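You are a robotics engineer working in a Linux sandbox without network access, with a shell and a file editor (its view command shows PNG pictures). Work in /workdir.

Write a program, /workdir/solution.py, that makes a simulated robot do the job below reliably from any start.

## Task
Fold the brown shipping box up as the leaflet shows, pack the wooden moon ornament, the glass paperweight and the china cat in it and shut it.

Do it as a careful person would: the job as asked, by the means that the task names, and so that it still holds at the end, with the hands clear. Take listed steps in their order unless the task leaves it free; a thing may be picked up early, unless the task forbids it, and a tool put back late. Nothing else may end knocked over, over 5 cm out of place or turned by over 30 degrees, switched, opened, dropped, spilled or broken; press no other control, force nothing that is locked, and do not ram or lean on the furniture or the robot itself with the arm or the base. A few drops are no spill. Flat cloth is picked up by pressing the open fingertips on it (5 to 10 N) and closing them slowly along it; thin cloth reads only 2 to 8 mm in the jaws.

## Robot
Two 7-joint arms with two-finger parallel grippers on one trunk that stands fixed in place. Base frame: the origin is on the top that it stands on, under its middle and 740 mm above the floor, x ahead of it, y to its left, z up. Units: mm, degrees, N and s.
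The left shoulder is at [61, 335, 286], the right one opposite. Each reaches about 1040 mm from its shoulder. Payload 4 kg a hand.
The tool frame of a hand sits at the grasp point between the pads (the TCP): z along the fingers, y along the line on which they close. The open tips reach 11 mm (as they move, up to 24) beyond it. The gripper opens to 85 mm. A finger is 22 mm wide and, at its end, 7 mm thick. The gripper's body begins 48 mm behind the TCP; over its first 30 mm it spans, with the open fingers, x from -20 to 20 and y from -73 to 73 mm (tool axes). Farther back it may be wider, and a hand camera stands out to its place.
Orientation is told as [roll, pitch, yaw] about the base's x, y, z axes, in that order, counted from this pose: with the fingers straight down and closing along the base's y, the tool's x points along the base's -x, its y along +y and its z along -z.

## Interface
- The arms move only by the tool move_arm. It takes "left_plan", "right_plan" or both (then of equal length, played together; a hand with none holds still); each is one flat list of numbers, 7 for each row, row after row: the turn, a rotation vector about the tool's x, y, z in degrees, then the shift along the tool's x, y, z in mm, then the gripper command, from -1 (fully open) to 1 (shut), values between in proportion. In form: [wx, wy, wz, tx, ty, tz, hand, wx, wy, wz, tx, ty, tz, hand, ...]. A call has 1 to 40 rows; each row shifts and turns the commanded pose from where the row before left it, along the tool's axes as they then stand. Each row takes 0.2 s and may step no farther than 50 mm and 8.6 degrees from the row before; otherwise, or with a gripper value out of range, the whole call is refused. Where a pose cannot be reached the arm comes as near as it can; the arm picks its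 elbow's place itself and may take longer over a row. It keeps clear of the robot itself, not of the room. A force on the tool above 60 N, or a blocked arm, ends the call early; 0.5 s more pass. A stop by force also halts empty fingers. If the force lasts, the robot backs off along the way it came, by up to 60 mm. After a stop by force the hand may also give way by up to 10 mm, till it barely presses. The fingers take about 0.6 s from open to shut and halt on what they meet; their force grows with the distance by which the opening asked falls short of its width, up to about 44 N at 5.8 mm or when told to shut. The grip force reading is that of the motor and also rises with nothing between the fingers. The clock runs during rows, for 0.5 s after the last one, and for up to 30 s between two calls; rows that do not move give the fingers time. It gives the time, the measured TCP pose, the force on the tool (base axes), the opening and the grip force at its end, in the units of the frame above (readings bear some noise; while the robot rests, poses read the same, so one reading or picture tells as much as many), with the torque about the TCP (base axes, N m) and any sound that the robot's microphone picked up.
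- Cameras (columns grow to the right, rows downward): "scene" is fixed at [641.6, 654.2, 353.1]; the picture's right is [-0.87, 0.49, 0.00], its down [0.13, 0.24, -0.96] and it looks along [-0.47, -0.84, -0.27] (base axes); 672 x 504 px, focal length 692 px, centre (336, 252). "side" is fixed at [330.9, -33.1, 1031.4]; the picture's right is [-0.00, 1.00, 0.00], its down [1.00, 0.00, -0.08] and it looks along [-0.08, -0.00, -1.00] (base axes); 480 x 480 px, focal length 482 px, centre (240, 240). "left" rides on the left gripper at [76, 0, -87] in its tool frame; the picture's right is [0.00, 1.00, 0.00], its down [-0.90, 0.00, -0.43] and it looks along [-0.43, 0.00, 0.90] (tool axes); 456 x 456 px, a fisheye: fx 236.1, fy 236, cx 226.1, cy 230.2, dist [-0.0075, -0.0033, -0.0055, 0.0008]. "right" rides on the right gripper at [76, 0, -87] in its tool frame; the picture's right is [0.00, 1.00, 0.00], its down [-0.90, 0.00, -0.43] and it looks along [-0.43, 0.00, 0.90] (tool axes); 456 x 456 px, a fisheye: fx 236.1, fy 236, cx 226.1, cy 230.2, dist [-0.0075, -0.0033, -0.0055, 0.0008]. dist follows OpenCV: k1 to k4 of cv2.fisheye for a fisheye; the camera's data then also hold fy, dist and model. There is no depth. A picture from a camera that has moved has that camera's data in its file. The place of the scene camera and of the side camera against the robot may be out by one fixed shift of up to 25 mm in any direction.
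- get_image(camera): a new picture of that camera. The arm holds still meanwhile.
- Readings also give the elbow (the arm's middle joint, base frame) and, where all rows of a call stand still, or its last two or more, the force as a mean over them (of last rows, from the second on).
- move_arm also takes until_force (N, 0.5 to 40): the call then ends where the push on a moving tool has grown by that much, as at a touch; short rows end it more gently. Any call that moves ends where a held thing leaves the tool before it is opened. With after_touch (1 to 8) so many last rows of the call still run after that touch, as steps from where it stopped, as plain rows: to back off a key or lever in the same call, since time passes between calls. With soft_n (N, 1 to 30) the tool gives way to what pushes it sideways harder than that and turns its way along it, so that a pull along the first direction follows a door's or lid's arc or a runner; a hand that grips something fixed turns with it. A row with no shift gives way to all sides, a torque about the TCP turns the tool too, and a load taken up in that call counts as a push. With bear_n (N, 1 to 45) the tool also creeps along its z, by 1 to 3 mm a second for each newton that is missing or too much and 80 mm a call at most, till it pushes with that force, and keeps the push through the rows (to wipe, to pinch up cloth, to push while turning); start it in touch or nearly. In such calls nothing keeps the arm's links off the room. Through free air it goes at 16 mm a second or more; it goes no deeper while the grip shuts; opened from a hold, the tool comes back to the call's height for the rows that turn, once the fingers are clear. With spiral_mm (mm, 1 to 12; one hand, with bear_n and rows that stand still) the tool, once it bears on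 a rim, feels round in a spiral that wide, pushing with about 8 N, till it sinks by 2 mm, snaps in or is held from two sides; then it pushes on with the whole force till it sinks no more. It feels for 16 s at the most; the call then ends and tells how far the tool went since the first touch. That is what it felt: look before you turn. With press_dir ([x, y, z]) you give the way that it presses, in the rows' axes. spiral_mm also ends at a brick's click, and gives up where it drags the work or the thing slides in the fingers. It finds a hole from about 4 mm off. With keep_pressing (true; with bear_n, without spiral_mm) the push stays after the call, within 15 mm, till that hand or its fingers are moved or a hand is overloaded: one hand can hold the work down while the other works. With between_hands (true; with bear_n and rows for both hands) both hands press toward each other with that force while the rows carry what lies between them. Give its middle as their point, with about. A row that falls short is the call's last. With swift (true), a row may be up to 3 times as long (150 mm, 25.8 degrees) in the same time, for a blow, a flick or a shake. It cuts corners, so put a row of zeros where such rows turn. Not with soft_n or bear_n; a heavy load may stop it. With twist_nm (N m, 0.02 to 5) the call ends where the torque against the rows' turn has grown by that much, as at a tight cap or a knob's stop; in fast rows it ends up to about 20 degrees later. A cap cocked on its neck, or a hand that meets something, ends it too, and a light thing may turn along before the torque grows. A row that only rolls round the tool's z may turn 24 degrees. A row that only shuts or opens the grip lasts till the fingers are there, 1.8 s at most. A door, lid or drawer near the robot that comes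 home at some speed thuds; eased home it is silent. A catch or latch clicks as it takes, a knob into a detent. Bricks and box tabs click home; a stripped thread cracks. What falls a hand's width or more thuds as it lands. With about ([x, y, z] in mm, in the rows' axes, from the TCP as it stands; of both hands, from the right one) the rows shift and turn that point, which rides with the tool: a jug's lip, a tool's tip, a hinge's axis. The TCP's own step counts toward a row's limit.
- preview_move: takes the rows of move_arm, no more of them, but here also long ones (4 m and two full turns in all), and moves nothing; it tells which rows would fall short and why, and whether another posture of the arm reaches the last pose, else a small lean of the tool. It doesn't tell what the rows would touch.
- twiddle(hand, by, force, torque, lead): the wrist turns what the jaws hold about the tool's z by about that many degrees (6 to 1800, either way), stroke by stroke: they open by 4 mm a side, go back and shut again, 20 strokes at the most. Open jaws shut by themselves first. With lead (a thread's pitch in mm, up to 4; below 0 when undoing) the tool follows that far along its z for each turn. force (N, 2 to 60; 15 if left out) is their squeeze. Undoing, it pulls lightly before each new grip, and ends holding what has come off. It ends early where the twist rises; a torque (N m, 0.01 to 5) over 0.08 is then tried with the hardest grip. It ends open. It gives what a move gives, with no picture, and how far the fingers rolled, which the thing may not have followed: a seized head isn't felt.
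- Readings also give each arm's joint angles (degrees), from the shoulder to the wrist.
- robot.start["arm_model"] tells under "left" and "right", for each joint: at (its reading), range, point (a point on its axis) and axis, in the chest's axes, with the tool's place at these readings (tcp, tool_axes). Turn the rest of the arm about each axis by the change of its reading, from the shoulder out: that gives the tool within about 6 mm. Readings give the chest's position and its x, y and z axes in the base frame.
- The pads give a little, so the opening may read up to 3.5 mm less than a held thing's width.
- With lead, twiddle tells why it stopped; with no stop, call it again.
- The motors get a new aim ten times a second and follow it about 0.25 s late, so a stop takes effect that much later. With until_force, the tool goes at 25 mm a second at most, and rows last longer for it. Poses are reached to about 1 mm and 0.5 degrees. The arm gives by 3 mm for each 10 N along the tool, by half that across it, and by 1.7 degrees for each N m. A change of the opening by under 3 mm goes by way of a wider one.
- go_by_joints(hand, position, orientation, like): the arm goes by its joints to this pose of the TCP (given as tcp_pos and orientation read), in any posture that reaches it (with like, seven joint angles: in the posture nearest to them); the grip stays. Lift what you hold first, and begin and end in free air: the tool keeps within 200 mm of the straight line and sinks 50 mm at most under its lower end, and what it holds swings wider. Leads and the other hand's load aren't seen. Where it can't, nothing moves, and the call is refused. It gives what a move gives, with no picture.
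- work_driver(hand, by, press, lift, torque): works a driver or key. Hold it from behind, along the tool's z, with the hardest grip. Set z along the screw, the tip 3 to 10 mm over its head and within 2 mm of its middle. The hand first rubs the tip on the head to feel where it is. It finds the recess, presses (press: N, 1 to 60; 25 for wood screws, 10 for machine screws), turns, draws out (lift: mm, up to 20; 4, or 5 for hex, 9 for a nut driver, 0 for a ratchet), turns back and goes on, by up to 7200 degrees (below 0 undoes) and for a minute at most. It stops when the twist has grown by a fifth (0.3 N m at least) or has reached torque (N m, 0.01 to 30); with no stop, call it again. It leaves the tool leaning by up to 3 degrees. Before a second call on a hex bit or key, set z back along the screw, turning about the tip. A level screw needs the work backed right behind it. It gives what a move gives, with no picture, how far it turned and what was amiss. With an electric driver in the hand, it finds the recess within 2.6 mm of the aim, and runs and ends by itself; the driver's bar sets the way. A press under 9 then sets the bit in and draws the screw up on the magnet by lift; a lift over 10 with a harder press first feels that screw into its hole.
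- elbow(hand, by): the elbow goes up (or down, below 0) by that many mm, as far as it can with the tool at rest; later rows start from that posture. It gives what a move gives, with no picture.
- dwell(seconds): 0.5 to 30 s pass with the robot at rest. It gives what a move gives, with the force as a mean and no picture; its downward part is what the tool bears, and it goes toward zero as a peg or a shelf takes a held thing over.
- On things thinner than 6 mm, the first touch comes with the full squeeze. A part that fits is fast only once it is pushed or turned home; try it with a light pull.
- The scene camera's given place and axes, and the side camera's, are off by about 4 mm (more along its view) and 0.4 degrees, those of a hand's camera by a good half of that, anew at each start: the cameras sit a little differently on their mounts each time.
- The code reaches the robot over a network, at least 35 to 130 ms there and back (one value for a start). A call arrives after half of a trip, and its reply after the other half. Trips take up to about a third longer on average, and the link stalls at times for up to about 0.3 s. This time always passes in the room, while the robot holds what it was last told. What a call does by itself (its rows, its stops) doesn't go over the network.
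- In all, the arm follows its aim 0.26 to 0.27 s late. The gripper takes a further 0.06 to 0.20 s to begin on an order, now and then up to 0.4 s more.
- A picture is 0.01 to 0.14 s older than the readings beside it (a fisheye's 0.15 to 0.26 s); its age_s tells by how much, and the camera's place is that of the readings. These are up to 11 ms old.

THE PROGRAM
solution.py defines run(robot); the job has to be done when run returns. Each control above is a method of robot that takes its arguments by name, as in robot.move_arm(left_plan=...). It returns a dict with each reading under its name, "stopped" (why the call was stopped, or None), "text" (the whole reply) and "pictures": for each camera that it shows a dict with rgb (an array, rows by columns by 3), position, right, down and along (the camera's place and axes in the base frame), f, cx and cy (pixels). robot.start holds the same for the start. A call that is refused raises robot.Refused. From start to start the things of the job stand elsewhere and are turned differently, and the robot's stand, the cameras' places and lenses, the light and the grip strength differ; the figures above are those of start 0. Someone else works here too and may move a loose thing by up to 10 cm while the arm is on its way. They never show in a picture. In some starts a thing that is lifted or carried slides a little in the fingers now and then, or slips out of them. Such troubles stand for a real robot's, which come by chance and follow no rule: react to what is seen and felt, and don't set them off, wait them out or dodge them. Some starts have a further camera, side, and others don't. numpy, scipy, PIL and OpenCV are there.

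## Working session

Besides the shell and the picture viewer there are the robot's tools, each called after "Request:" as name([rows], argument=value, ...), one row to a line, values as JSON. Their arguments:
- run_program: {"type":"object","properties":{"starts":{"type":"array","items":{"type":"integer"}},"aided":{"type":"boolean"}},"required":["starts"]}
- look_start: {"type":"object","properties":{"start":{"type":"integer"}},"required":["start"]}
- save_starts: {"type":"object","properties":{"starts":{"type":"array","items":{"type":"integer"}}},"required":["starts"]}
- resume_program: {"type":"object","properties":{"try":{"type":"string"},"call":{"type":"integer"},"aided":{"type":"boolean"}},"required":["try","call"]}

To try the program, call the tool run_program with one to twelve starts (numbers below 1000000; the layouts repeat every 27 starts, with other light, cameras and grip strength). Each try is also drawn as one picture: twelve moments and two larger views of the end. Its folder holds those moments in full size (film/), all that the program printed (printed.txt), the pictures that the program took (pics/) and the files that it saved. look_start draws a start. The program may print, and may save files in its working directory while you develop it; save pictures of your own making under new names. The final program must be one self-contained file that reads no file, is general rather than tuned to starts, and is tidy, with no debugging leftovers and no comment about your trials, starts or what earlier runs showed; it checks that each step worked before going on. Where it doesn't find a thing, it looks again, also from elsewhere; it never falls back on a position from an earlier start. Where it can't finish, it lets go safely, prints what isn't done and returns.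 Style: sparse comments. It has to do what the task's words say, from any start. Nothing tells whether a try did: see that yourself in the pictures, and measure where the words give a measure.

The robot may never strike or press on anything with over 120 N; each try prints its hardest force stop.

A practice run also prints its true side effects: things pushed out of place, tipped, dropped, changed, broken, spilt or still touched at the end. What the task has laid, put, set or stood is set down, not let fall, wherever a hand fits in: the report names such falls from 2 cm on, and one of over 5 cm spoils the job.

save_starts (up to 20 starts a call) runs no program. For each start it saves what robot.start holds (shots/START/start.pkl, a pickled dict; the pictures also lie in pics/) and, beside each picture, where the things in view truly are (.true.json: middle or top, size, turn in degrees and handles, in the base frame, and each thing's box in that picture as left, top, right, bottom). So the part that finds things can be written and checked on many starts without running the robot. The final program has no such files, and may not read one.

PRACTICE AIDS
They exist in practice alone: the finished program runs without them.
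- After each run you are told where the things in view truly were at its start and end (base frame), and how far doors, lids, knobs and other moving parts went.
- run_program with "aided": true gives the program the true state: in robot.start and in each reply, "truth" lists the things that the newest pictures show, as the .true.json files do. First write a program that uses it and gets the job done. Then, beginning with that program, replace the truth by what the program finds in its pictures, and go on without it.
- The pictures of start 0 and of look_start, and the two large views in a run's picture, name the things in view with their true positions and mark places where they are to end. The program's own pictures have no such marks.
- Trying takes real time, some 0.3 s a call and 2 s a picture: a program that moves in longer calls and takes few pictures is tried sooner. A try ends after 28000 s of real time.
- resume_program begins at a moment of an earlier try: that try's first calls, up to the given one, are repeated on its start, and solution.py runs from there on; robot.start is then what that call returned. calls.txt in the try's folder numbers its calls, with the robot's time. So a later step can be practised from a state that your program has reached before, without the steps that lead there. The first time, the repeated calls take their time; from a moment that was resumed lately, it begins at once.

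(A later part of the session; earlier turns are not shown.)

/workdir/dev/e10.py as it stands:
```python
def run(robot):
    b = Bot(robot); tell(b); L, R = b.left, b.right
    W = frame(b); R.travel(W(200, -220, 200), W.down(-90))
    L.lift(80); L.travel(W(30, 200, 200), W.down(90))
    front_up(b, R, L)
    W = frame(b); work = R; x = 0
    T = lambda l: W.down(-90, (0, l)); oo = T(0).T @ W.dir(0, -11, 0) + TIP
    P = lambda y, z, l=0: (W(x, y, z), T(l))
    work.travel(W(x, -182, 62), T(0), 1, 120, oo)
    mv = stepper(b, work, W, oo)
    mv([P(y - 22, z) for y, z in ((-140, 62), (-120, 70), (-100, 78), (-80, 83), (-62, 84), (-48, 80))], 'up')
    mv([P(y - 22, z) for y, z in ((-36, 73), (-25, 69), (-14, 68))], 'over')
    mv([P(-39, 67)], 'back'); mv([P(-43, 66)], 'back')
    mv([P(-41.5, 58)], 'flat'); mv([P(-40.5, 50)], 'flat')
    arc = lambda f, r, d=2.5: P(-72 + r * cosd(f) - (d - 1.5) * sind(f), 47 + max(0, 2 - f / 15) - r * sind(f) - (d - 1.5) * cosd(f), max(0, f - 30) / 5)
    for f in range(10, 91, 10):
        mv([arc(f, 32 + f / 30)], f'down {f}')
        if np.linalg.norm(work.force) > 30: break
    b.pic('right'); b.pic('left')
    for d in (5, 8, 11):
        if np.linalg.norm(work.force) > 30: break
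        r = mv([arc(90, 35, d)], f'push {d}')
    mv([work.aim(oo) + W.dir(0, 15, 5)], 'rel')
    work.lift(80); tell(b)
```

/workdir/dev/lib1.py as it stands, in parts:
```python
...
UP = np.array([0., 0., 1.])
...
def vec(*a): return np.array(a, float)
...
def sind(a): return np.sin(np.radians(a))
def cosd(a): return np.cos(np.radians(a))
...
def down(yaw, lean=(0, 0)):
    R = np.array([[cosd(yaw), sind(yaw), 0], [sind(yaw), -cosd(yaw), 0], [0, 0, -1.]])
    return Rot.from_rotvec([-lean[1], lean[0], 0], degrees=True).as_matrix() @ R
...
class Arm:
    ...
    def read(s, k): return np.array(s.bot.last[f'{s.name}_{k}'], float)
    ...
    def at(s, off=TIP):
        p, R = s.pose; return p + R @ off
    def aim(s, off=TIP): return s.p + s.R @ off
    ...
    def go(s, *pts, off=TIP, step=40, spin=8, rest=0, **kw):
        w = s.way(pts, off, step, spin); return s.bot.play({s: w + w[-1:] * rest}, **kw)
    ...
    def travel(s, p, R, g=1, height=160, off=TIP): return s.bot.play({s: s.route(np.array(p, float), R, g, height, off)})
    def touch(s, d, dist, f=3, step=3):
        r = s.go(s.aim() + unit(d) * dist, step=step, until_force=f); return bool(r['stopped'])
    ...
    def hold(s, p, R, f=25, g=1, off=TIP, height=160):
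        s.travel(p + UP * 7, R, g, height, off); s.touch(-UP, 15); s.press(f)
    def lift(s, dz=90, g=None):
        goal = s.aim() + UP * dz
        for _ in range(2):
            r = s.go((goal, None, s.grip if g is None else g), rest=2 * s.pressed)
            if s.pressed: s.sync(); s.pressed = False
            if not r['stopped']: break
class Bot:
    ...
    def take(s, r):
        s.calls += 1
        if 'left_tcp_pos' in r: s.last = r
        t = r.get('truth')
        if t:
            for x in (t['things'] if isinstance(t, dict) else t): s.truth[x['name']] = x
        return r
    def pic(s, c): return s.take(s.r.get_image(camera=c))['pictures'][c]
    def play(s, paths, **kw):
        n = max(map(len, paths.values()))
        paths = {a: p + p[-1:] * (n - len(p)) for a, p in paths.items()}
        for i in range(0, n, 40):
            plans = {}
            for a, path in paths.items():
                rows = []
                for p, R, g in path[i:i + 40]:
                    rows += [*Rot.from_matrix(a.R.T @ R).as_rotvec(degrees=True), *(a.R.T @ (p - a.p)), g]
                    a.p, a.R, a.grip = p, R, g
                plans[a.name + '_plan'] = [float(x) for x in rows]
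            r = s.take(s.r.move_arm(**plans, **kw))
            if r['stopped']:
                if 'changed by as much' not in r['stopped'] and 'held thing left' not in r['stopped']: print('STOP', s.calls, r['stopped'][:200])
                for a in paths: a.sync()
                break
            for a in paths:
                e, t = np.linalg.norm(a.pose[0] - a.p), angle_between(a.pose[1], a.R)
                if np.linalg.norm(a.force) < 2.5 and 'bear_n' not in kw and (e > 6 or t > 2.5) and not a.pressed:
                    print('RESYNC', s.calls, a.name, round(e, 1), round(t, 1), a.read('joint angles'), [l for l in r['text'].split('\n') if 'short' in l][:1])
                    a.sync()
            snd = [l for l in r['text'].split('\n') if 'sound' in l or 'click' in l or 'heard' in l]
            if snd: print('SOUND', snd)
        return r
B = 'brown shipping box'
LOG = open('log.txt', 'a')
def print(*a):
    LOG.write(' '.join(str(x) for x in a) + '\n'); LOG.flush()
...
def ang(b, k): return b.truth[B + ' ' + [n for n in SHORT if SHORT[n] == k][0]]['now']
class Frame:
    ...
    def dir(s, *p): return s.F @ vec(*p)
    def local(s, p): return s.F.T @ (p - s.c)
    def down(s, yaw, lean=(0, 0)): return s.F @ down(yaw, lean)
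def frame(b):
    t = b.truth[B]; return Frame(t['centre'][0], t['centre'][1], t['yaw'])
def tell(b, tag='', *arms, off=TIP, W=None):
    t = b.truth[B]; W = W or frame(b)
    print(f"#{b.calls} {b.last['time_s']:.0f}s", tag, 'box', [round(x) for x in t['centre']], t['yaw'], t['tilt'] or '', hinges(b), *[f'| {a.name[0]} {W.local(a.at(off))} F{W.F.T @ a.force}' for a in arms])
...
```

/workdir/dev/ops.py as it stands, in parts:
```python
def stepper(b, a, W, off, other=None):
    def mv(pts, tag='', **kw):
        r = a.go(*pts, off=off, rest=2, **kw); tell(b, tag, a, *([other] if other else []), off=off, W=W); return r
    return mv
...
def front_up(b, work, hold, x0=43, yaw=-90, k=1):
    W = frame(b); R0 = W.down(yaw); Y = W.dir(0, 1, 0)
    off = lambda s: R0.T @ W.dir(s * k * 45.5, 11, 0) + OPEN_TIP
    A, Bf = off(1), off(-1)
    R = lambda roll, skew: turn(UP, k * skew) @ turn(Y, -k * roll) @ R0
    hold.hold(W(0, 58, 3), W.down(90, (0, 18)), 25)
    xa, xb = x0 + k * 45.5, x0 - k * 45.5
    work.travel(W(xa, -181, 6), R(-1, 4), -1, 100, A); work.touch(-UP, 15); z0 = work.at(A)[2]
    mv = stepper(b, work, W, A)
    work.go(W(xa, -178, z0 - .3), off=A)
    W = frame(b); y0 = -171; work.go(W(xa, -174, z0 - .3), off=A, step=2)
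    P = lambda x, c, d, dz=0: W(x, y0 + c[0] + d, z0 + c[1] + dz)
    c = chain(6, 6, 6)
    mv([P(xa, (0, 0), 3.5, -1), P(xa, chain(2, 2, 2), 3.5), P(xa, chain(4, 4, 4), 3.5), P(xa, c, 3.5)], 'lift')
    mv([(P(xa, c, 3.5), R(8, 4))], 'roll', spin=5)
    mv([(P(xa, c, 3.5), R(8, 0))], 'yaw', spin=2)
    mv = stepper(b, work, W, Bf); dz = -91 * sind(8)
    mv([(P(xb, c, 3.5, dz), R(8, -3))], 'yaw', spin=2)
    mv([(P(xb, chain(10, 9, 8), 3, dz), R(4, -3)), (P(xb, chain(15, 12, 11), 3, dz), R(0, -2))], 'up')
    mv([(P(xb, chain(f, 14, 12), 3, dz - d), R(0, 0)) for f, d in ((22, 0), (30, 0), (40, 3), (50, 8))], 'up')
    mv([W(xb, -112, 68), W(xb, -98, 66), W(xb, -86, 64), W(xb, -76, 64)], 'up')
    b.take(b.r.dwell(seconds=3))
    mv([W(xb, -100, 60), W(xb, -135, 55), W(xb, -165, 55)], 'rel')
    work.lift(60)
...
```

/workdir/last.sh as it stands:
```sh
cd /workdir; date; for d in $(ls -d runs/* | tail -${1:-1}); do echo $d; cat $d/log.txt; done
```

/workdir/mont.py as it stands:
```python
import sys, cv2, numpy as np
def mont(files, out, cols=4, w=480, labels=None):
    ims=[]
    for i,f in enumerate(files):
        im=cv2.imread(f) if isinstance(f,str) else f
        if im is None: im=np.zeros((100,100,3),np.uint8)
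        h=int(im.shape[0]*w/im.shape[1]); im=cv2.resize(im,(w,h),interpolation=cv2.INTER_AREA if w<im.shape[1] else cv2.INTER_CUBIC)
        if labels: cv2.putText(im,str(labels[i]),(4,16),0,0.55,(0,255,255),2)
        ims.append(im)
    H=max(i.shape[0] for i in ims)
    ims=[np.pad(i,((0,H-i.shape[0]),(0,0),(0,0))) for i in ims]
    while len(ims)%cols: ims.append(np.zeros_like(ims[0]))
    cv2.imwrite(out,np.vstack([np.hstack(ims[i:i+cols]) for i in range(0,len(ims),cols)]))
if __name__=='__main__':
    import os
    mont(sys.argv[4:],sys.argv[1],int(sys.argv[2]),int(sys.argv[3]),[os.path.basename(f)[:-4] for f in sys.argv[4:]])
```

Request:
resume_program(try="026_start17", call=77, aided=true)

```text
start 17: the program ran to its end; ended at 249 s after 43 calls; force stops 0; side effects: order box is still touched; picture: runs/030_start17/film.png
truly, at the start (base frame, mm): brown shipping box middle [184.0, 147.0, 2.0], turned -10.0 degrees; wooden moon ornament middle [158.0, 597.0, 14.0], turned -8.0 degrees; brown shipping box inside top [184.0, 149.0, 3.0], turned -10.0 degrees; glass paperweight middle [352.0, 532.0, 16.0], turned -74.0 degrees; china cat middle [261.0, 494.0, 14.0], turned 14.0 degrees; brown shipping box right front ear middle [286.0, 26.0, 2.0], turned to -0.0 degrees (shut 90.0, open 0.0); brown shipping box right side middle [304.0, 127.0, 2.0], turned to 0.0 degrees (shut 90.0, open 0.0); brown shipping box front wall middle [167.0, 50.0, 2.0], turned to -0.0 degrees (shut 90.0, open 0.0); brown shipping box wall top middle [163.0, 24.0, 2.0], turned to -0.0 degrees (shut 90.0, open 0.0); brown shipping box inner wall middle [158.0, -1.0, 2.0], turned to 0.0 degrees (shut 90.0, open 0.0); brown shipping box right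 back ear middle [321.0, 224.0, 2.0], turned to 0.0 degrees (shut 90.0, open 0.0); brown shipping box lid flap middle [232.0, 426.0, 2.0], turned to 0.0 degrees (shut 90.0, open 0.0); brown shipping box right lid wing middle [328.0, 322.0, 2.0], turned to 0.0 degrees (shut 90.0, open 0.0); brown shipping box back wall middle [201.0, 245.0, 2.0], turned to -0.0 degrees (shut 90.0, open 0.0); model tree middle [235.0, 770.0, 22.0], turned 90.0 degrees; brown shipping box lid middle [217.0, 338.0, 2.0], turned to 0.0 degrees (shut 90.0, open 0.0)
truly, at the end (base frame, mm): brown shipping box middle [260.0, -58.0, 1.0], turned 1.0 degrees; wooden moon ornament middle [158.0, 597.0, 14.0], turned -8.0 degrees; brown shipping box inside top [260.0, -57.0, 3.0], turned 1.0 degrees; glass paperweight middle [352.0, 532.0, 16.0], turned -74.0 degrees; china cat middle [261.0, 494.0, 14.0], turned 14.0 degrees; brown shipping box back wall middle [259.0, 41.0, 2.0], turned to 0.4 degrees (shut 90.0, open 0.0); brown shipping box right back ear middle [333.0, 16.0, 23.0], turned to 88.1 degrees (shut 90.0, open 0.0); brown shipping box inner wall middle [261.0, -144.0, 57.0], turned to 43.1 degrees (shut 90.0, open 0.0); brown shipping box left back ear middle [184.0, 16.0, 26.0], turned to 86.2 degrees (shut 90.0, open 0.0); brown shipping box wall top middle [261.0, -162.0, 40.0], turned to 49.1 degrees (shut 90.0, open 0.0); brown shipping box front wall middle [261.0, -149.0, 19.0], turned to 51.6 degrees (shut 90.0, open 0.0); brown shipping box right side middle [359.0, -57.0, 24.0], turned to 91.0 degrees (shut 90.0, open 0.0); brown shipping box left front ear middle [189.0, -133.0, 26.0], turned to 89.1 degrees (shut 90.0, open 0.0); brown shipping box left side middle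 [160.0, -59.0, 24.0], turned to 85.9 degrees (shut 90.0, open 0.0); brown shipping box right front ear middle [331.0, -131.0, 24.0], turned to 89.5 degrees (shut 90.0, open 0.0); brown shipping box lid middle [259.0, 135.0, 2.0], turned to -0.4 degrees (shut 90.0, open 0.0)
truly, parts that move: brown shipping box right front ear turns from 90 (shut) to 0 (open) degrees: -0 at the start, -0 to 118.2 on the way, 89.5 at the end; brown shipping box right side turns from 90 (shut) to 0 (open) degrees: 0 at the start, 0 to 91 on the way, 91 at the end; brown shipping box front wall turns from 90 (shut) to 0 (open) degrees: -0 at the start, -0 to 91.8 on the way, 51.6 at the end; brown shipping box wall top turns from 90 (shut) to 0 (open) degrees: -0 at the start, -0.2 to 92.2 on the way, 49.1 at the end; brown shipping box inner wall turns from 90 (shut) to 0 (open) degrees: 0 at the start, 0 to 77.7 on the way, 43.1 at the end; brown shipping box right back ear turns from 90 (shut) to 0 (open) degrees: 0 at the start, 0 to 88.2 on the way, 88.1 at the end; brown shipping box lid flap turns from 90 (shut) to 0 (open) degrees: 0 at the start, 0 to 0.1 on the way, 0.1 at the end; brown shipping box right lid wing turns from 90 (shut) to 0 (open) degrees: 0 at the start, 0 to 0.1 on the way, 0.1 at the end
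```

```bash
/workdir/last.sh | sed 's/RBE=[0-9]* LBE=[0-9]*//' | cut -c1-200
```

```text
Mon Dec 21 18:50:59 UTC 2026
runs/030_start17
#0 185s  box [258, -52, 2] 0.0  RS=86 LS=82 RFE=93 LFE=90 
#11 206s lift box [259, -52, 1] 0.0  RS=86 LS=82 RFE=93 LFE=90  FW=7 WT=5 IW=4 | r [  87.2 -168.3   19.5] F[-0.1 -6.   0.4]
#12 207s roll box [259, -51, 1] 0.0  RS=86 LS=82 RFE=93 LFE=90  FW=7 WT=5 IW=4 | r [  87.7 -168.    19.7] F[-0.3 -4.   0.6]
#13 208s yaw box [259, -51, 1] 0.0  RS=86 LS=82 RFE=93 LFE=90  FW=8 WT=5 IW=4 | r [  87.2 -168.2   20.2] F[ 1.  -7.   0.5]
#14 210s yaw box [259, -51, 1] 0.0  RS=86 LS=82 RFE=93 LFE=90  FW=7 WT=5 IW=4 | r [  -3.8 -168.3   14. ] F[ 1.4 -7.7  0.6]
#15 211s up box [259, -51, 1] 0.0  RS=86 LS=82 RFE=93 LFE=90  FW=15 WT=13 IW=12 | r [  -4.4 -158.8   36.2] F[-2.2 -8.   2.6]
#16 213s up box [259, -51, 1] 0.0  RS=86 LS=82 RFE=93 LFE=90  FW=57 WT=9 IW=8 | r [  -1.  -115.7   68.6] F[-0.1 -2.4  1.5]
RESYNC 17 right 3.6 3.9 [ 66.8  30.   41.9 128.1 -35.7  38.1 -88.1] []
#17 215s up box [259, -51, 1] 0.0  RS=86 LS=82 RFE=93 LFE=90  FW=88 WT=4 IW=4 | r [ -0.7 -77.1  69.6] F[-0.2 -1.4  0.7]
#19 220s rel box [259, -51, 1] 0.0  RS=86 LS=82 RFE=93 LFE=90  FW=48 WT=1 IW=1 | r [  -3.8 -165.4   55.5] F[-0.1 -0.7  0.1]
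#22 225s up box [259, -51, 1] 0.0  RS=86 LS=81 RFE=118 LFE=101  FW=92 WT=30 IW=13 | r [  1.2 -68.7  80.4] F[ 0.4 -4.5  1. ]
#23 227s over box [259, -51, 1] 0.0  RS=86 LS=81 RFE=114 LFE=99  FW=92 WT=52 IW=13 | r [  1.3 -34.4  69. ] F[ 0.2 -1.5  3.1]
#24 228s back box [259, -51, 1] 0.0  RS=86 LS=82 RFE=96 LFE=98  FW=91 WT=53 IW=13 | r [  1.6 -35.2  68.7] F[0.3 1.  4. ]
#25 229s back box [259, -51, 1] 0.0  RS=86 LS=82 RFE=93 LFE=92  FW=85 WT=58 IW=13 | r [  1.7 -39.3  68.5] F[0.9 1.2 4.3]
#26 230s flat box [259, -51, 1] 0.0  RS=86 LS=85 RFE=93 LFE=89  FW=82 WT=72 IW=13 | r [  1.5 -38.9  60.2] F[-0.9  1.6  3.7]
#27 232s flat box [259, -51, 1] 0.0  RS=87 LS=87 RFE=93 LFE=89  FW=82 WT=83 IW=13 | r [  1.8 -38.   51.4] F[-0.5  1.5  3.4]
#28 233s down 10 box [259, -51, 1] 0.0  RS=90 LS=90 RFE=93 LFE=89  FW=83 WT=92 IW=12 | r [  1.7 -37.3  43.2] F[0.3 2.2 3.1]
#29 234s down 20 box [259, -51, 1] 0.0  RS=91 LS=90 RFE=93 LFE=89  FW=83 WT=91 IW=20 | r [  1.8 -37.6  38.5] F[-0.4  2.2  6.5]
#30 235s down 30 box [259, -51, 1] 0.0  RS=91 LS=90 RFE=92 LFE=89  FW=84 WT=86 IW=35 | r [  1.6 -39.3  31.9] F[-0.2  4.1  5. ]
#31 237s down 40 box [259, -52, 1] 0.0  RS=91 LS=90 RFE=90 LFE=89  FW=85 WT=83 IW=47 | r [  1.8 -42.6  26.7] F[0.2 4.9 3.8]
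#32 238s down 50 box [259, -52, 1] 0.0  RS=91 LS=90 RFE=90 LFE=89  FW=86 WT=82 IW=58 | r [  1.6 -46.8  21.3] F[0.8 4.  2.3]
#33 239s down 60 box [259, -52, 1] 0.0  RS=91 LS=90 RFE=90 LFE=89  FW=87 WT=83 IW=66 | r [  1.1 -51.5  17.6] F[0.8 4.4 0.7]
#34 240s down 70 box [259, -52, 1] 0.0  RS=91 LS=90 RFE=90 LFE=90  FW=88 WT=87 IW=71 | r [  0.6 -57.   14.9] F[ 0.3  4.7 -0. ]
#35 241s down 80 box [259, -52, 1] 0.0  RS=91 LS=90 RFE=90 LFE=90  FW=88 WT=88 IW=74 | r [  0.4 -59.5  13.9] F[-1.7  7.5  4.2]
#36 243s down 90 box [259, -54, 1] 1.0  RS=91 LS=90 RFE=90 LFE=90  FW=88 WT=88 IW=74 | r [  1.4 -62.5  15.4] F[-0.6 12.6  6.8]
#39 244s push 5 box [260, -55, 1] 1.0  RS=91 LS=90 RFE=90 LFE=90  FW=88 WT=88 IW=75 | r [  1.7 -63.4  15.4] F[-1.1 15.3  7.7]
#40 245s push 8 box [260, -57, 1] 1.0  RS=91 LS=90 RFE=90 LFE=90  FW=88 WT=87 IW=76 | r [  2.  -65.1  15.6] F[-0.7 16.9  7. ]
#41 246s push 11 box [260, -59, 1] 1.0  RS=91 LS=90 RFE=90 LFE=90  FW=88 WT=86 IW=78 | r [  2.3 -67.6  15.4] F[-1.1 19.2  6.6]
#42 248s rel box [260, -59, 1] 1.0  RS=91 LS=90 RFE=90 LFE=90  FW=88 WT=85 IW=72 | r [  0.6 -63.8  16.6] F[-0.3  2.5  2.2]
#43 249s  box [260, -58, 1] 1.0  RS=91 LS=86 RFE=90 LFE=89  FW=52 WT=49 IW=43
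```

```bash
cd /workdir/dev; sed -i 's/W.down(90, (0, 18)), 25)/W.down(90, (0, 18)), 42)/' ops.py; python3 - <<'EOF'
s=open('e10.py').read()
s=s.replace("for f in range(10, 91, 10):\n        mv([arc(f, 32 + f / 30)], f'down {f}')","for f in range(30, 91, 30):\n        mv([arc(g, 32 + g / 15) for g in (f - 20, f - 10, f)], f'down {f}')")
s=s.replace("""    for d in (5, 8, 11):
        if np.linalg.norm(work.force) > 30: break
        r = mv([arc(90, 35, d)], f'push {d}')
""","""    mv = stepper(b, work, W, oo, L)
    for d in range(8, 60, 5):
        if np.linalg.norm(work.force) > 42: break
        r = mv([arc(90, 38, d)], f'push {d}')
        if ang(b, 'IW') + ang(b, 'WT') > 176: print(r['text'][-400:]); break
""").replace("mv([work.aim(oo) + W.dir(0, 15, 5)], 'rel')","work.go(work.aim(oo) + W.dir(0, d + 10, 3), off=oo, step=8); tell(b, 'rel')").replace("work.lift(80); tell(b)","work.lift(80); tell(b); b.pic('left'); b.pic('right')")
open('e10.py','w').write(s)
EOF
cat lib1.py ops.py e10.py > ../solution.py
```

```text
(no output)
```

Request:
resume_program(try="026_start17", call=77, aided=true)

```text
start 17: the program ran to its end; ended at 244 s after 40 calls; force stops 0; side effects: order box is still touched; picture: runs/031_start17/film.png
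truly, at the start (base frame, mm): brown shipping box middle [184.0, 147.0, 2.0], turned -10.0 degrees; wooden moon ornament middle [158.0, 597.0, 14.0], turned -8.0 degrees; brown shipping box inside top [184.0, 149.0, 3.0], turned -10.0 degrees; glass paperweight middle [352.0, 532.0, 16.0], turned -74.0 degrees; china cat middle [261.0, 494.0, 14.0], turned 14.0 degrees; brown shipping box right front ear middle [286.0, 26.0, 2.0], turned to -0.0 degrees (shut 90.0, open 0.0); brown shipping box right side middle [304.0, 127.0, 2.0], turned to 0.0 degrees (shut 90.0, open 0.0); brown shipping box front wall middle [167.0, 50.0, 2.0], turned to -0.0 degrees (shut 90.0, open 0.0); brown shipping box wall top middle [163.0, 24.0, 2.0], turned to -0.0 degrees (shut 90.0, open 0.0); brown shipping box inner wall middle [158.0, -1.0, 2.0], turned to 0.0 degrees (shut 90.0, open 0.0); brown shipping box right back ear middle [321.0, 224.0, 2.0], turned to 0.0 degrees (shut 90.0, open 0.0); brown shipping box lid flap middle [232.0, 426.0, 2.0], turned to 0.0 degrees (shut 90.0, open 0.0); brown shipping box right lid wing middle [328.0, 322.0, 2.0], turned to 0.0 degrees (shut 90.0, open 0.0); brown shipping box back wall middle [201.0, 245.0, 2.0], turned to -0.0 degrees (shut 90.0, open 0.0); model tree middle [235.0, 770.0, 22.0], turned 90.0 degrees; brown shipping box lid middle [217.0, 338.0, 2.0], turned to 0.0 degrees (shut 90.0, open 0.0)
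truly, at the end (base frame, mm): brown shipping box middle [261.0, -62.0, 1.0], turned 0.0 degrees; wooden moon ornament middle [158.0, 597.0, 14.0], turned -8.0 degrees; brown shipping box inside top [261.0, -60.0, 3.0], turned 0.0 degrees; glass paperweight middle [352.0, 532.0, 16.0], turned -74.0 degrees; china cat middle [261.0, 494.0, 14.0], turned 14.0 degrees; brown shipping box back wall middle [260.0, 38.0, 2.0], turned to 0.6 degrees (shut 90.0, open 0.0); brown shipping box right back ear middle [334.0, 13.0, 23.0], turned to 88.1 degrees (shut 90.0, open 0.0); brown shipping box left back ear middle [187.0, 13.0, 24.0], turned to 86.1 degrees (shut 90.0, open 0.0); brown shipping box wall top middle [261.0, -135.0, 47.0], turned to 75.0 degrees (shut 90.0, open 0.0); brown shipping box inner wall middle [261.0, -131.0, 26.0], turned to 103.8 degrees (shut 90.0, open 0.0); brown shipping box front wall middle [261.0, -138.0, 24.0], turned to 89.6 degrees (shut 90.0, open 0.0); brown shipping box right side middle [359.0, -61.0, 24.0], turned to 91.3 degrees (shut 90.0, open 0.0); brown shipping box left front ear middle [191.0, -135.0, 24.0], turned to 89.6 degrees (shut 90.0, open 0.0); brown shipping box left side middle [162.0, -62.0, 24.0], turned to 89.6 degrees (shut 90.0, open 0.0); brown shipping box right front ear middle [331.0, -135.0, 23.0], turned to 89.6 degrees (shut 90.0, open 0.0); brown shipping box lid middle [260.0, 132.0, 2.0], turned to -0.7 degrees (shut 90.0, open 0.0)
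truly, parts that move: brown shipping box right front ear turns from 90 (shut) to 0 (open) degrees: -0 at the start, -0 to 117.5 on the way, 89.6 at the end; brown shipping box right side turns from 90 (shut) to 0 (open) degrees: 0 at the start, 0 to 91.4 on the way, 91.3 at the end; brown shipping box front wall turns from 90 (shut) to 0 (open) degrees: -0 at the start, -0 to 91.7 on the way, 89.6 at the end; brown shipping box wall top turns from 90 (shut) to 0 (open) degrees: -0 at the start, -0.2 to 85.8 on the way, 75 at the end; brown shipping box inner wall turns from 90 (shut) to 0 (open) degrees: 0 at the start, 0 to 107 on the way, 103.8 at the end; brown shipping box right back ear turns from 90 (shut) to 0 (open) degrees: 0 at the start, 0 to 88.2 on the way, 88.1 at the end; brown shipping box lid flap turns from 90 (shut) to 0 (open) degrees: 0 at the start, 0 to 0.1 on the way, 0.1 at the end; brown shipping box right lid wing turns from 90 (shut) to 0 (open) degrees: 0 at the start, 0 to 0.1 on the way, 0.1 at the end
```

```bash
/workdir/last.sh | sed 's/RBE=[0-9]* LBE=[0-9]*//' | cut -c1-200 | tail -n +12
```

```text
#19 220s rel box [259, -52, 1] 0.0  RS=86 LS=82 RFE=93 LFE=90  FW=48 WT=2 IW=1 | r [  -3.8 -166.3   55.4] F[ 0.3 -0.9  0.2]
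#22 225s up box [259, -52, 1] 0.0  RS=86 LS=81 RFE=118 LFE=100  FW=92 WT=29 IW=13 | r [  1.1 -69.3  80.5] F[ 0.  -3.9  1.4]
#23 227s over box [259, -52, 1] 0.0  RS=86 LS=81 RFE=114 LFE=99  FW=92 WT=52 IW=12 | r [  0.9 -34.7  69.4] F[-0.2 -1.5  2.8]
#24 228s back box [259, -52, 1] 0.0  RS=86 LS=82 RFE=93 LFE=97  FW=90 WT=55 IW=12 | r [  1.  -35.4  68.3] F[-0.8  1.7  4.6]
#25 229s back box [259, -52, 1] 0.0  RS=86 LS=82 RFE=93 LFE=90  FW=84 WT=61 IW=12 | r [  1.  -40.2  68. ] F[-0.3  1.5  4.6]
#26 231s flat box [259, -52, 1] 0.0  RS=86 LS=85 RFE=93 LFE=88  FW=81 WT=73 IW=13 | r [  1.1 -39.   59.6] F[-0.4  1.2  3.6]
#27 232s flat box [259, -53, 1] 0.0  RS=87 LS=87 RFE=93 LFE=89  FW=81 WT=84 IW=13 | r [  1.1 -38.2  51. ] F[-0.4  1.5  3.2]
#28 233s down 30 box [259, -53, 1] 0.0  RS=91 LS=90 RFE=92 LFE=89  FW=84 WT=85 IW=38 | r [  1.2 -39.4  30.6] F[-0.   4.1  4.9]
#29 235s down 60 box [259, -53, 1] 0.0  RS=91 LS=90 RFE=90 LFE=89  FW=87 WT=82 IW=68 | r [  1.1 -51.   15.7] F[-0.4  4.   1.4]
#30 237s down 90 box [260, -55, 1] 0.0  RS=91 LS=90 RFE=90 LFE=90  FW=88 WT=86 IW=78 | r [  1.7 -62.1  12.8] F[-0.5 15.5  7.3]
#33 238s push 8 box [260, -57, 1] 0.0  RS=91 LS=90 RFE=90 LFE=90  FW=88 WT=84 IW=81 | r [  2.  -64.6  13.1] F[-0.3 19.4  7.4] | l [ 1.7 62.3  2.3] F[-2.2 -2.9 40.5]
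#34 239s push 13 box [260, -59, 1] 0.0  RS=91 LS=90 RFE=90 LFE=90  FW=88 WT=80 IW=88 | r [  2.1 -68.   13.7] F[ 0.3 22.5  8.4] | l [ 2.2 60.7  2.4] F[-2.6 -5.3 39.6]
#35 240s push 18 box [261, -60, 1] 0.0  RS=91 LS=90 RFE=90 LFE=90  FW=89 WT=73 IW=98 | r [  2.5 -72.1  13.7] F[-1.4 23.7 10.2] | l [ 2.3 59.3  2.1] F[-2.2 -7.  40.4]
#36 242s push 23 box [261, -62, 1] 0.0  RS=91 LS=90 RFE=90 LFE=90  FW=90 WT=73 IW=107 | r [  2.6 -79.5  12. ] F[ 0.1 20.7  3.8] | l [ 2.5 57.3  2.2] F[ -2.3 -11.1  40.3]
0.08, 20.7, 3.8]
right_ft_torque: [0.38, 0.0, -0.01]
right_finger_gap: 0.1
right_gripper_force: 22.8
right_joint angles: [83.6, 39.7, 42.6, 128.5, -35.2, 33.0, -104.4]
right_elbow: [96.3, -64.0, 605.6]
right joints allow a turn about the tool's z of: [100.0, -360.0]
chest position: [0.0, 0.0, 285.8]
chest axes: [[1.0, 0.0, 0.0004], [0.0, 1.0, 0.0], [-0.0004, 0.0, 1.0]]
head pan, tilt: [33.0, 63.6]
#37 243s rel box [261, -62, 1] 0.0  RS=91 LS=90 RFE=90 LFE=90  FW=90 WT=75 IW=104
#38 244s  box [261, -62, 1] 0.0  RS=91 LS=90 RFE=90 LFE=90  FW=90 WT=75 IW=104
```

```bash
cd /workdir; ls runs/031_start17/pics; cat runs/031_start17/printed.txt | head; python3 mont.py m1.png 2 700 $(ls runs/031_start17/pics/*.png | tail -2); grep -n "" runs/031_start17/calls.txt | tail -12
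```

```text
139_right.json
139_right.png
140_left.json
140_left.png
148_left.json
148_left.png
149_right.json
149_right.png
106:106 235.0 s move_arm
107:107 236.6 s move_arm
108:108 236.7 s get_image
109:109 236.8 s get_image
110:110 238.0 s move_arm
111:111 239.2 s move_arm
112:112 240.4 s move_arm
113:113 241.6 s move_arm
114:114 243.2 s move_arm
115:115 244.2 s move_arm
116:116 244.2 s get_image
117:117 244.3 s get_image
```

View /workdir/m1.png

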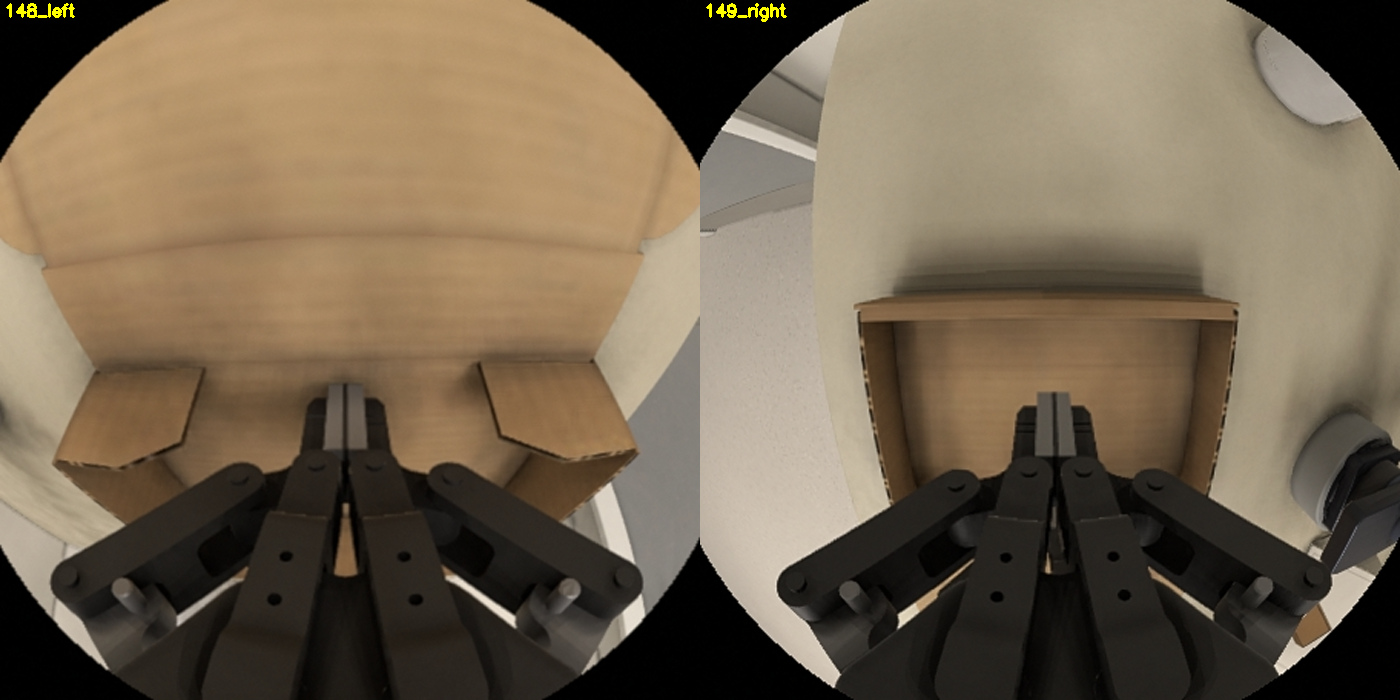

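```bash
cd /workdir/dev; python3 - <<'EOF'
s=open('lib1.py').read()
s=s.replace("""            snd = [l for l in r['text'].split('\\n') if 'sound' in l or 'click' in l or 'heard' in l]
            if snd: print('SOUND', snd)
""","")
s=s.replace("""        if 'left_tcp_pos' in r: s.last = r
""","""        if 'left_tcp_pos' in r: s.last = r
        odd = [l[:160] for l in r.get('text', '').split('\\n') if l.strip() and not l.startswith(('left', 'right', 'time_s', 'chest', 'head pan', 'truth', 'stopped'))]
        if odd: print('TEXT', s.calls, odd)
""")
open('lib1.py','w').write(s)
s=open('e10.py').read()
s=s.replace("work.lift(80); tell(b); b.pic('left'); b.pic('right')","""work.lift(60); tell(b)
    W = frame(b); work.go((W(0, -73, 60), T(0))); work.touch(-UP, 20, 3); tell(b, 'top', work)
    for k in range(4):
        work.go(work.aim() - UP * 3, rest=2); tell(b, 'top', work)
    work.lift(80); tell(b); L.lift(100); tell(b)""")
open('e10.py','w').write(s)
EOF
cat lib1.py ops.py e10.py > ../solution.py
```

```text
(no output)
```

Request:
resume_program(try="026_start17", call=77, aided=true)

```text
start 17: the program ran to its end; ended at 254 s after 46 calls; force stops 0; side effects: none; picture: runs/032_start17/film.png
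truly, at the start (base frame, mm): brown shipping box middle [184.0, 147.0, 2.0], turned -10.0 degrees; wooden moon ornament middle [158.0, 597.0, 14.0], turned -8.0 degrees; brown shipping box inside top [184.0, 149.0, 3.0], turned -10.0 degrees; glass paperweight middle [352.0, 532.0, 16.0], turned -74.0 degrees; china cat middle [261.0, 494.0, 14.0], turned 14.0 degrees; brown shipping box right front ear middle [286.0, 26.0, 2.0], turned to -0.0 degrees (shut 90.0, open 0.0); brown shipping box right side middle [304.0, 127.0, 2.0], turned to 0.0 degrees (shut 90.0, open 0.0); brown shipping box front wall middle [167.0, 50.0, 2.0], turned to -0.0 degrees (shut 90.0, open 0.0); brown shipping box wall top middle [163.0, 24.0, 2.0], turned to -0.0 degrees (shut 90.0, open 0.0); brown shipping box inner wall middle [158.0, -1.0, 2.0], turned to 0.0 degrees (shut 90.0, open 0.0); brown shipping box right back ear middle [321.0, 224.0, 2.0], turned to 0.0 degrees (shut 90.0, open 0.0); brown shipping box lid flap middle [232.0, 426.0, 2.0], turned to 0.0 degrees (shut 90.0, open 0.0); brown shipping box right lid wing middle [328.0, 322.0, 2.0], turned to 0.0 degrees (shut 90.0, open 0.0); brown shipping box back wall middle [201.0, 245.0, 2.0], turned to -0.0 degrees (shut 90.0, open 0.0); model tree middle [235.0, 770.0, 22.0], turned 90.0 degrees; brown shipping box lid middle [217.0, 338.0, 2.0], turned to 0.0 degrees (shut 90.0, open 0.0)
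truly, at the end (base frame, mm): brown shipping box middle [261.0, -58.0, 2.0], turned 0.0 degrees; wooden moon ornament middle [158.0, 597.0, 14.0], turned -8.0 degrees; brown shipping box inside top [261.0, -56.0, 3.0], turned 0.0 degrees; glass paperweight middle [352.0, 532.0, 16.0], turned -74.0 degrees; china cat middle [261.0, 494.0, 14.0], turned 14.0 degrees; brown shipping box wall top middle [261.0, -131.0, 47.0], turned to 88.8 degrees (shut 90.0, open 0.0); brown shipping box left back ear middle [187.0, 17.0, 24.0], turned to 86.1 degrees (shut 90.0, open 0.0); brown shipping box back wall middle [261.0, 42.0, 2.0], turned to 0.3 degrees (shut 90.0, open 0.0); brown shipping box inner wall middle [261.0, -127.0, 25.0], turned to 90.3 degrees (shut 90.0, open 0.0); brown shipping box front wall middle [261.0, -135.0, 24.0], turned to 89.3 degrees (shut 90.0, open 0.0); brown shipping box right back ear middle [334.0, 16.0, 23.0], turned to 88.0 degrees (shut 90.0, open 0.0); brown shipping box right front ear middle [331.0, -131.0, 24.0], turned to 89.6 degrees (shut 90.0, open 0.0); brown shipping box left front ear middle [191.0, -131.0, 24.0], turned to 89.6 degrees (shut 90.0, open 0.0); brown shipping box left side middle [162.0, -58.0, 24.0], turned to 89.2 degrees (shut 90.0, open 0.0); brown shipping box right side middle [360.0, -58.0, 24.0], turned to 91.1 degrees (shut 90.0, open 0.0); brown shipping box lid middle [261.0, 136.0, 2.0], turned to -0.4 degrees (shut 90.0, open 0.0)
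truly, parts that move: brown shipping box right front ear turns from 90 (shut) to 0 (open) degrees: -0 at the start, -0 to 116.9 on the way, 89.6 at the end; brown shipping box right side turns from 90 (shut) to 0 (open) degrees: 0 at the start, 0 to 91.2 on the way, 91.1 at the end; brown shipping box front wall turns from 90 (shut) to 0 (open) degrees: -0 at the start, -0 to 91.7 on the way, 89.3 at the end; brown shipping box wall top turns from 90 (shut) to 0 (open) degrees: -0 at the start, -0.2 to 88.8 on the way, 88.8 at the end; brown shipping box inner wall turns from 90 (shut) to 0 (open) degrees: 0 at the start, 0 to 107.3 on the way, 90.3 at the end; brown shipping box right back ear turns from 90 (shut) to 0 (open) degrees: 0 at the start, 0 to 88.2 on the way, 88 at the end; brown shipping box lid flap turns from 90 (shut) to 0 (open) degrees: 0 at the start, 0 to 0.1 on the way, 0.1 at the end; brown shipping box right lid wing turns from 90 (shut) to 0 (open) degrees: 0 at the start, 0 to 0.1 on the way, 0.1 at the end
```

```bash
/workdir/last.sh | sed 's/RBE=[0-9]* LBE=[0-9]*//' | cut -c1-220 | tail -n 32
```

```text
#25 229s back box [259, -52, 1] 0.0  RS=86 LS=82 RFE=93 LFE=91  FW=84 WT=60 IW=12 | r [  0.9 -39.9  68.5] F[1.1 1.6 4.2]
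#26 230s flat box [259, -52, 1] 0.0  RS=86 LS=85 RFE=93 LFE=89  FW=82 WT=72 IW=12 | r [  0.9 -38.7  60.1] F[0.3 1.4 3.7]
#27 232s flat box [259, -52, 1] 0.0  RS=87 LS=87 RFE=93 LFE=89  FW=81 WT=83 IW=13 | r [  1.1 -38.4  51.6] F[-0.3  1.5  3.4]
#28 233s down 30 box [259, -52, 1] 0.0  RS=91 LS=90 RFE=92 LFE=89  FW=84 WT=86 IW=35 | r [  1.1 -39.   32.2] F[1.3 4.  4.6]
#29 235s down 60 box [259, -53, 1] 0.0  RS=91 LS=90 RFE=90 LFE=89  FW=87 WT=82 IW=68 | r [  0.9 -50.8  16.5] F[1.1 4.5 1. ]
#30 236s down 90 box [260, -55, 1] 0.0  RS=91 LS=90 RFE=90 LFE=90  FW=88 WT=87 IW=76 | r [  1.6 -61.3  13.3] F[-0.2 16.   6.3]
TEXT 31 ['taken']
TEXT 32 ['taken']
#33 238s push 8 box [260, -57, 1] 0.0  RS=91 LS=90 RFE=90 LFE=90  FW=88 WT=85 IW=79 | r [  2.  -64.3  14. ] F[-1.  20.2  7.1] | l [ 1.7 62.2  2. ] F[-3.2 -3.1 41. ]
#34 239s push 13 box [261, -58, 1] 0.0  RS=91 LS=90 RFE=90 LFE=90  FW=88 WT=80 IW=86 | r [  2.2 -67.4  13.7] F[-0.1 22.5  7.8] | l [ 2.2 60.7  2.4] F[-3.  -5.2 40.1]
#35 240s push 18 box [261, -60, 1] 0.0  RS=91 LS=90 RFE=90 LFE=90  FW=89 WT=74 IW=97 | r [  2.3 -72.4  14. ] F[-0.3 24.4  7.6] | l [ 2.6 58.9  2.2] F[-3.2 -8.2 39.8]
#36 242s push 23 box [261, -62, 1] 0.0  RS=91 LS=90 RFE=90 LFE=90  FW=90 WT=73 IW=107 | r [  2.5 -78.9  13.7] F[ 0.1 21.3  7.5] | l [ 2.8 57.7  2.3] F[ -3.3 -10.5  40.5]
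4, 21.3, 7.46]
right_ft_torque: [0.32, -0.02, -0.06]
right_finger_gap: 0.1
right_gripper_force: 23.2
right_joint angles: [82.6, 38.7, 40.8, 128.5, -32.8, 32.3, -107.0]
right_elbow: [99.5, -67.4, 613.3]
right joints allow a turn about the tool's z of: [110.0, -360.0]
chest position: [0.0, 0.0, 285.8]
chest axes: [[1.0, 0.0, 0.0004], [0.0, 1.0, 0.0], [-0.0004, 0.0, 1.0]]
head pan, tilt: [33.0, 63.6]
#37 243s rel box [261, -61, 1] 0.0  RS=91 LS=90 RFE=90 LFE=90  FW=90 WT=76 IW=103
#38 244s  box [261, -61, 1] 0.0  RS=91 LS=90 RFE=90 LFE=90  FW=90 WT=76 IW=103
TEXT 40 ['heard: click, click']
#40 247s top box [261, -61, 1] 0.0  RS=91 LS=89 RFE=90 LFE=90  FW=89 WT=81 IW=98 | r [ -0.5 -73.3  49.6] F[-0.2 -0.7  0.3]
#41 248s top box [261, -61, 1] 0.0  RS=91 LS=89 RFE=90 LFE=90  FW=89 WT=81 IW=98 | r [  0.5 -72.6  49. ] F[-1.   2.   6.7]
#42 249s top box [261, -61, 1] 0.0  RS=91 LS=89 RFE=90 LFE=90  FW=90 WT=84 IW=95 | r [  0.6 -71.5  48.1] F[-1.8  0.  16. ]
#43 250s top box [261, -61, 1] 0.0  RS=91 LS=89 RFE=90 LFE=90  FW=90 WT=86 IW=93 | r [  0.6 -71.2  47.8] F[-2.4 -0.1 23.5]
#44 252s top box [261, -61, 1] 0.0  RS=91 LS=89 RFE=90 LFE=90  FW=91 WT=89 IW=90 | r [  0.7 -71.5  47.5] F[-3.4 -0.8 29.9]
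#45 253s  box [261, -61, 1] 0.0  RS=91 LS=89 RFE=90 LFE=90  FW=89 WT=89 IW=90
#46 254s  box [261, -58, 2] 0.0  RS=91 LS=89 RFE=90 LFE=90  FW=89 WT=89 IW=90
```

```bash
cd /workdir/dev; python3 - <<'EOF'
s=open('lib1.py').read()
s=s.replace("'truth', 'stopped'))]","'truth', 'stopped', 'taken'))]")
open('lib1.py','w').write(s)
EOF
cat >> ops.py <<'EOF'
def crease(b, hinge, out, w, work, hold, hold_at, over, t=6, flip=False, hflip=False, H=21):
    """hinge (x,y) in box frame, out: outward bearing"""
    W0 = frame(b); c = W0(*hinge, 0); W = Frame(c[0], c[1], W0.yaw + out)
    off = vec(11 if flip else -11, 0, 23.8); k = w / 45.5
    R = lambda lean: W.down(180 if flip else 0, (-lean, 0))
    hold.hold(W(*hold_at, 3), W.down(0 if hflip else 180, (-10, 0)), 42)
    work.travel(W(w + 6.5, 0, 6), R(6), 1, 160, off); work.touch(-UP, 15); z0 = work.at(off)[2]
    mv = stepper(b, work, W, off, hold)
    P = lambda u, z, l: (W(u, 0, z0 + z), R(l))
    u = w - 16.5
    mv([P(w + 3.5, -.5, 6), P(w - .5, -1, 6), P(w - 6.5, -1.5, 6), P(w - 11.5, -2, 6), P(u, -2, 6)], 'in')
    for _ in range(2):
        lack = H - work.force @ W.dir(1, 0, 0)
        if lack < 2: break
        u -= min(8, lack); mv([P(u, -2, 6)], 'more')
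    edge = W.local(work.at(off))[0]; d = edge - u; h = edge - w
    arc = lambda t, d: P(h + w * cosd(t) - d, w * sind(t) - 2, 6)
    mv([arc(t, d) for t in (3, 6, 10, 14, 18, 22)], 'arc')
    mv([arc(t, d * q) for t, q in ((26, .95), (31, .85), (36, .75), (42, .6))], 'arc')
    mv([P(x * k + h, 29 * k, l) for x, l in ((19, 5), (14, 4), (9, 2), (4, 0), (-2, 0))], 'up')
    end = (-.85 * w - 10, w * sind(over) + 1)
    mv([P(-9 * k, 30 * k, 0), P(-17 * k, 30 * k, 0), P(-27 * k, 28 * k, 0), P(-38 * k, 24 * k, 0), P(end[0], max(end[1], 20 * k), 0), P(end[0], max(end[1], 13 * k), 0), P(*end, 0)], 'over')
    b.take(b.r.dwell(seconds=t)); tell(b, f'dwell {t}', work, off=off, W=W)
    mv([P(-36 * k, 22 * k, 0), P(-23 * k, 34 * k, 0), P(-9 * k, 38 * k, 0), P(6, 38 * k, 0), P(21, 38 * k, 0)], 'rel')
    work.lift(70); hold.lift(100); tell(b)
EOF
cat > e11.py <<'EOF'
def run(robot):
    b = Bot(robot); tell(b); L, R = b.left, b.right
    W = frame(b); L.lift(80); L.travel(W(100, 330, 200), W.down(90)); R.lift(60)
    crease(b, (45, 264.6), 90, 38.4, L, R, (-125, 0), 165)
    W = frame(b); L.travel(W(170, 260, 200), W.down(0))
    crease(b, (94.6, 205), 0, 37.4, L, R, (-140, 0), 172)
    crease(b, (-94.6, 205), 180, 37.4, R, L, (-140, 0), 172)
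    b.pic('left'); b.pic('right')
EOF
cat lib1.py ops.py e11.py > ../solution.py; tail -3 ../runs/032_start17/calls.txt
```

```text
121 251.7 s move_arm
122 252.6 s move_arm
123 254.3 s move_arm
```

Request:
resume_program(try="032_start17", call=123, aided=true)

```text
start 17: the program ran to its end; ended at 363 s after 52 calls; force stops 0; side effects: none; picture: runs/033_start17/film.png
truly, at the start (base frame, mm): brown shipping box middle [184.0, 147.0, 2.0], turned -10.0 degrees; wooden moon ornament middle [158.0, 597.0, 14.0], turned -8.0 degrees; brown shipping box inside top [184.0, 149.0, 3.0], turned -10.0 degrees; glass paperweight middle [352.0, 532.0, 16.0], turned -74.0 degrees; china cat middle [261.0, 494.0, 14.0], turned 14.0 degrees; brown shipping box right front ear middle [286.0, 26.0, 2.0], turned to -0.0 degrees (shut 90.0, open 0.0); brown shipping box right side middle [304.0, 127.0, 2.0], turned to 0.0 degrees (shut 90.0, open 0.0); brown shipping box front wall middle [167.0, 50.0, 2.0], turned to -0.0 degrees (shut 90.0, open 0.0); brown shipping box wall top middle [163.0, 24.0, 2.0], turned to -0.0 degrees (shut 90.0, open 0.0); brown shipping box inner wall middle [158.0, -1.0, 2.0], turned to 0.0 degrees (shut 90.0, open 0.0); brown shipping box right back ear middle [321.0, 224.0, 2.0], turned to 0.0 degrees (shut 90.0, open 0.0); brown shipping box lid flap middle [232.0, 426.0, 2.0], turned to 0.0 degrees (shut 90.0, open 0.0); brown shipping box right lid wing middle [328.0, 322.0, 2.0], turned to 0.0 degrees (shut 90.0, open 0.0); brown shipping box back wall middle [201.0, 245.0, 2.0], turned to -0.0 degrees (shut 90.0, open 0.0); model tree middle [235.0, 770.0, 22.0], turned 90.0 degrees; brown shipping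 box lid middle [217.0, 338.0, 2.0], turned to 0.0 degrees (shut 90.0, open 0.0)
truly, at the end (base frame, mm): brown shipping box middle [262.0, -59.0, 2.0], turned 1.0 degrees; wooden moon ornament middle [158.0, 597.0, 14.0], turned -8.0 degrees; brown shipping box inside top [262.0, -57.0, 3.0], turned 1.0 degrees; glass paperweight middle [352.0, 532.0, 16.0], turned -74.0 degrees; china cat middle [261.0, 494.0, 14.0], turned 14.0 degrees; brown shipping box right lid wing middle [350.0, 139.0, 18.0], turned to 102.0 degrees (shut 90.0, open 0.0); brown shipping box left lid wing middle [168.0, 136.0, 18.0], turned to 102.0 degrees (shut 90.0, open 0.0); brown shipping box lid flap middle [258.0, 204.0, 20.0], turned to 97.8 degrees (shut 90.0, open 0.0); brown shipping box lid middle [259.0, 135.0, 2.0], turned to 0.1 degrees (shut 90.0, open 0.0); brown shipping box back wall middle [261.0, 41.0, 2.0], turned to -0.1 degrees (shut 90.0, open 0.0); brown shipping box right back ear middle [334.0, 17.0, 24.0], turned to 87.9 degrees (shut 90.0, open 0.0); brown shipping box left back ear middle [187.0, 15.0, 24.0], turned to 86.0 degrees (shut 90.0, open 0.0); brown shipping box right side middle [361.0, -57.0, 24.0], turned to 91.1 degrees (shut 90.0, open 0.0); brown shipping box left side middle [163.0, -60.0, 24.0], turned to 89.1 degrees (shut 90.0, open 0.0); brown shipping box wall top middle [264.0, -132.0, 47.0], turned to 88.6 degrees (shut 90.0, open 0.0); brown shipping box inner wall middle [263.0, -128.0, 25.0], turned to 90.4 degrees (shut 90.0, open 0.0)
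truly, parts that move: brown shipping box right front ear turns from 90 (shut) to 0 (open) degrees: -0 at the start, -0 to 117.4 on the way, 89.6 at the end; brown shipping box right side turns from 90 (shut) to 0 (open) degrees: 0 at the start, 0 to 91.3 on the way, 91.1 at the end; brown shipping box front wall turns from 90 (shut) to 0 (open) degrees: -0 at the start, -0 to 91.7 on the way, 89.3 at the end; brown shipping box wall top turns from 90 (shut) to 0 (open) degrees: -0 at the start, -0.2 to 88.7 on the way, 88.6 at the end; brown shipping box inner wall turns from 90 (shut) to 0 (open) degrees: 0 at the start, 0 to 108.9 on the way, 90.4 at the end; brown shipping box right back ear turns from 90 (shut) to 0 (open) degrees: 0 at the start, 0 to 88.2 on the way, 87.9 at the end; brown shipping box lid flap turns from 90 (shut) to 0 (open) degrees: 0 at the start, 0 to 165.2 on the way, 97.8 at the end; brown shipping box right lid wing turns from 90 (shut) to 0 (open) degrees: 0 at the start, 0 to 172 on the way, 102 at the end
```

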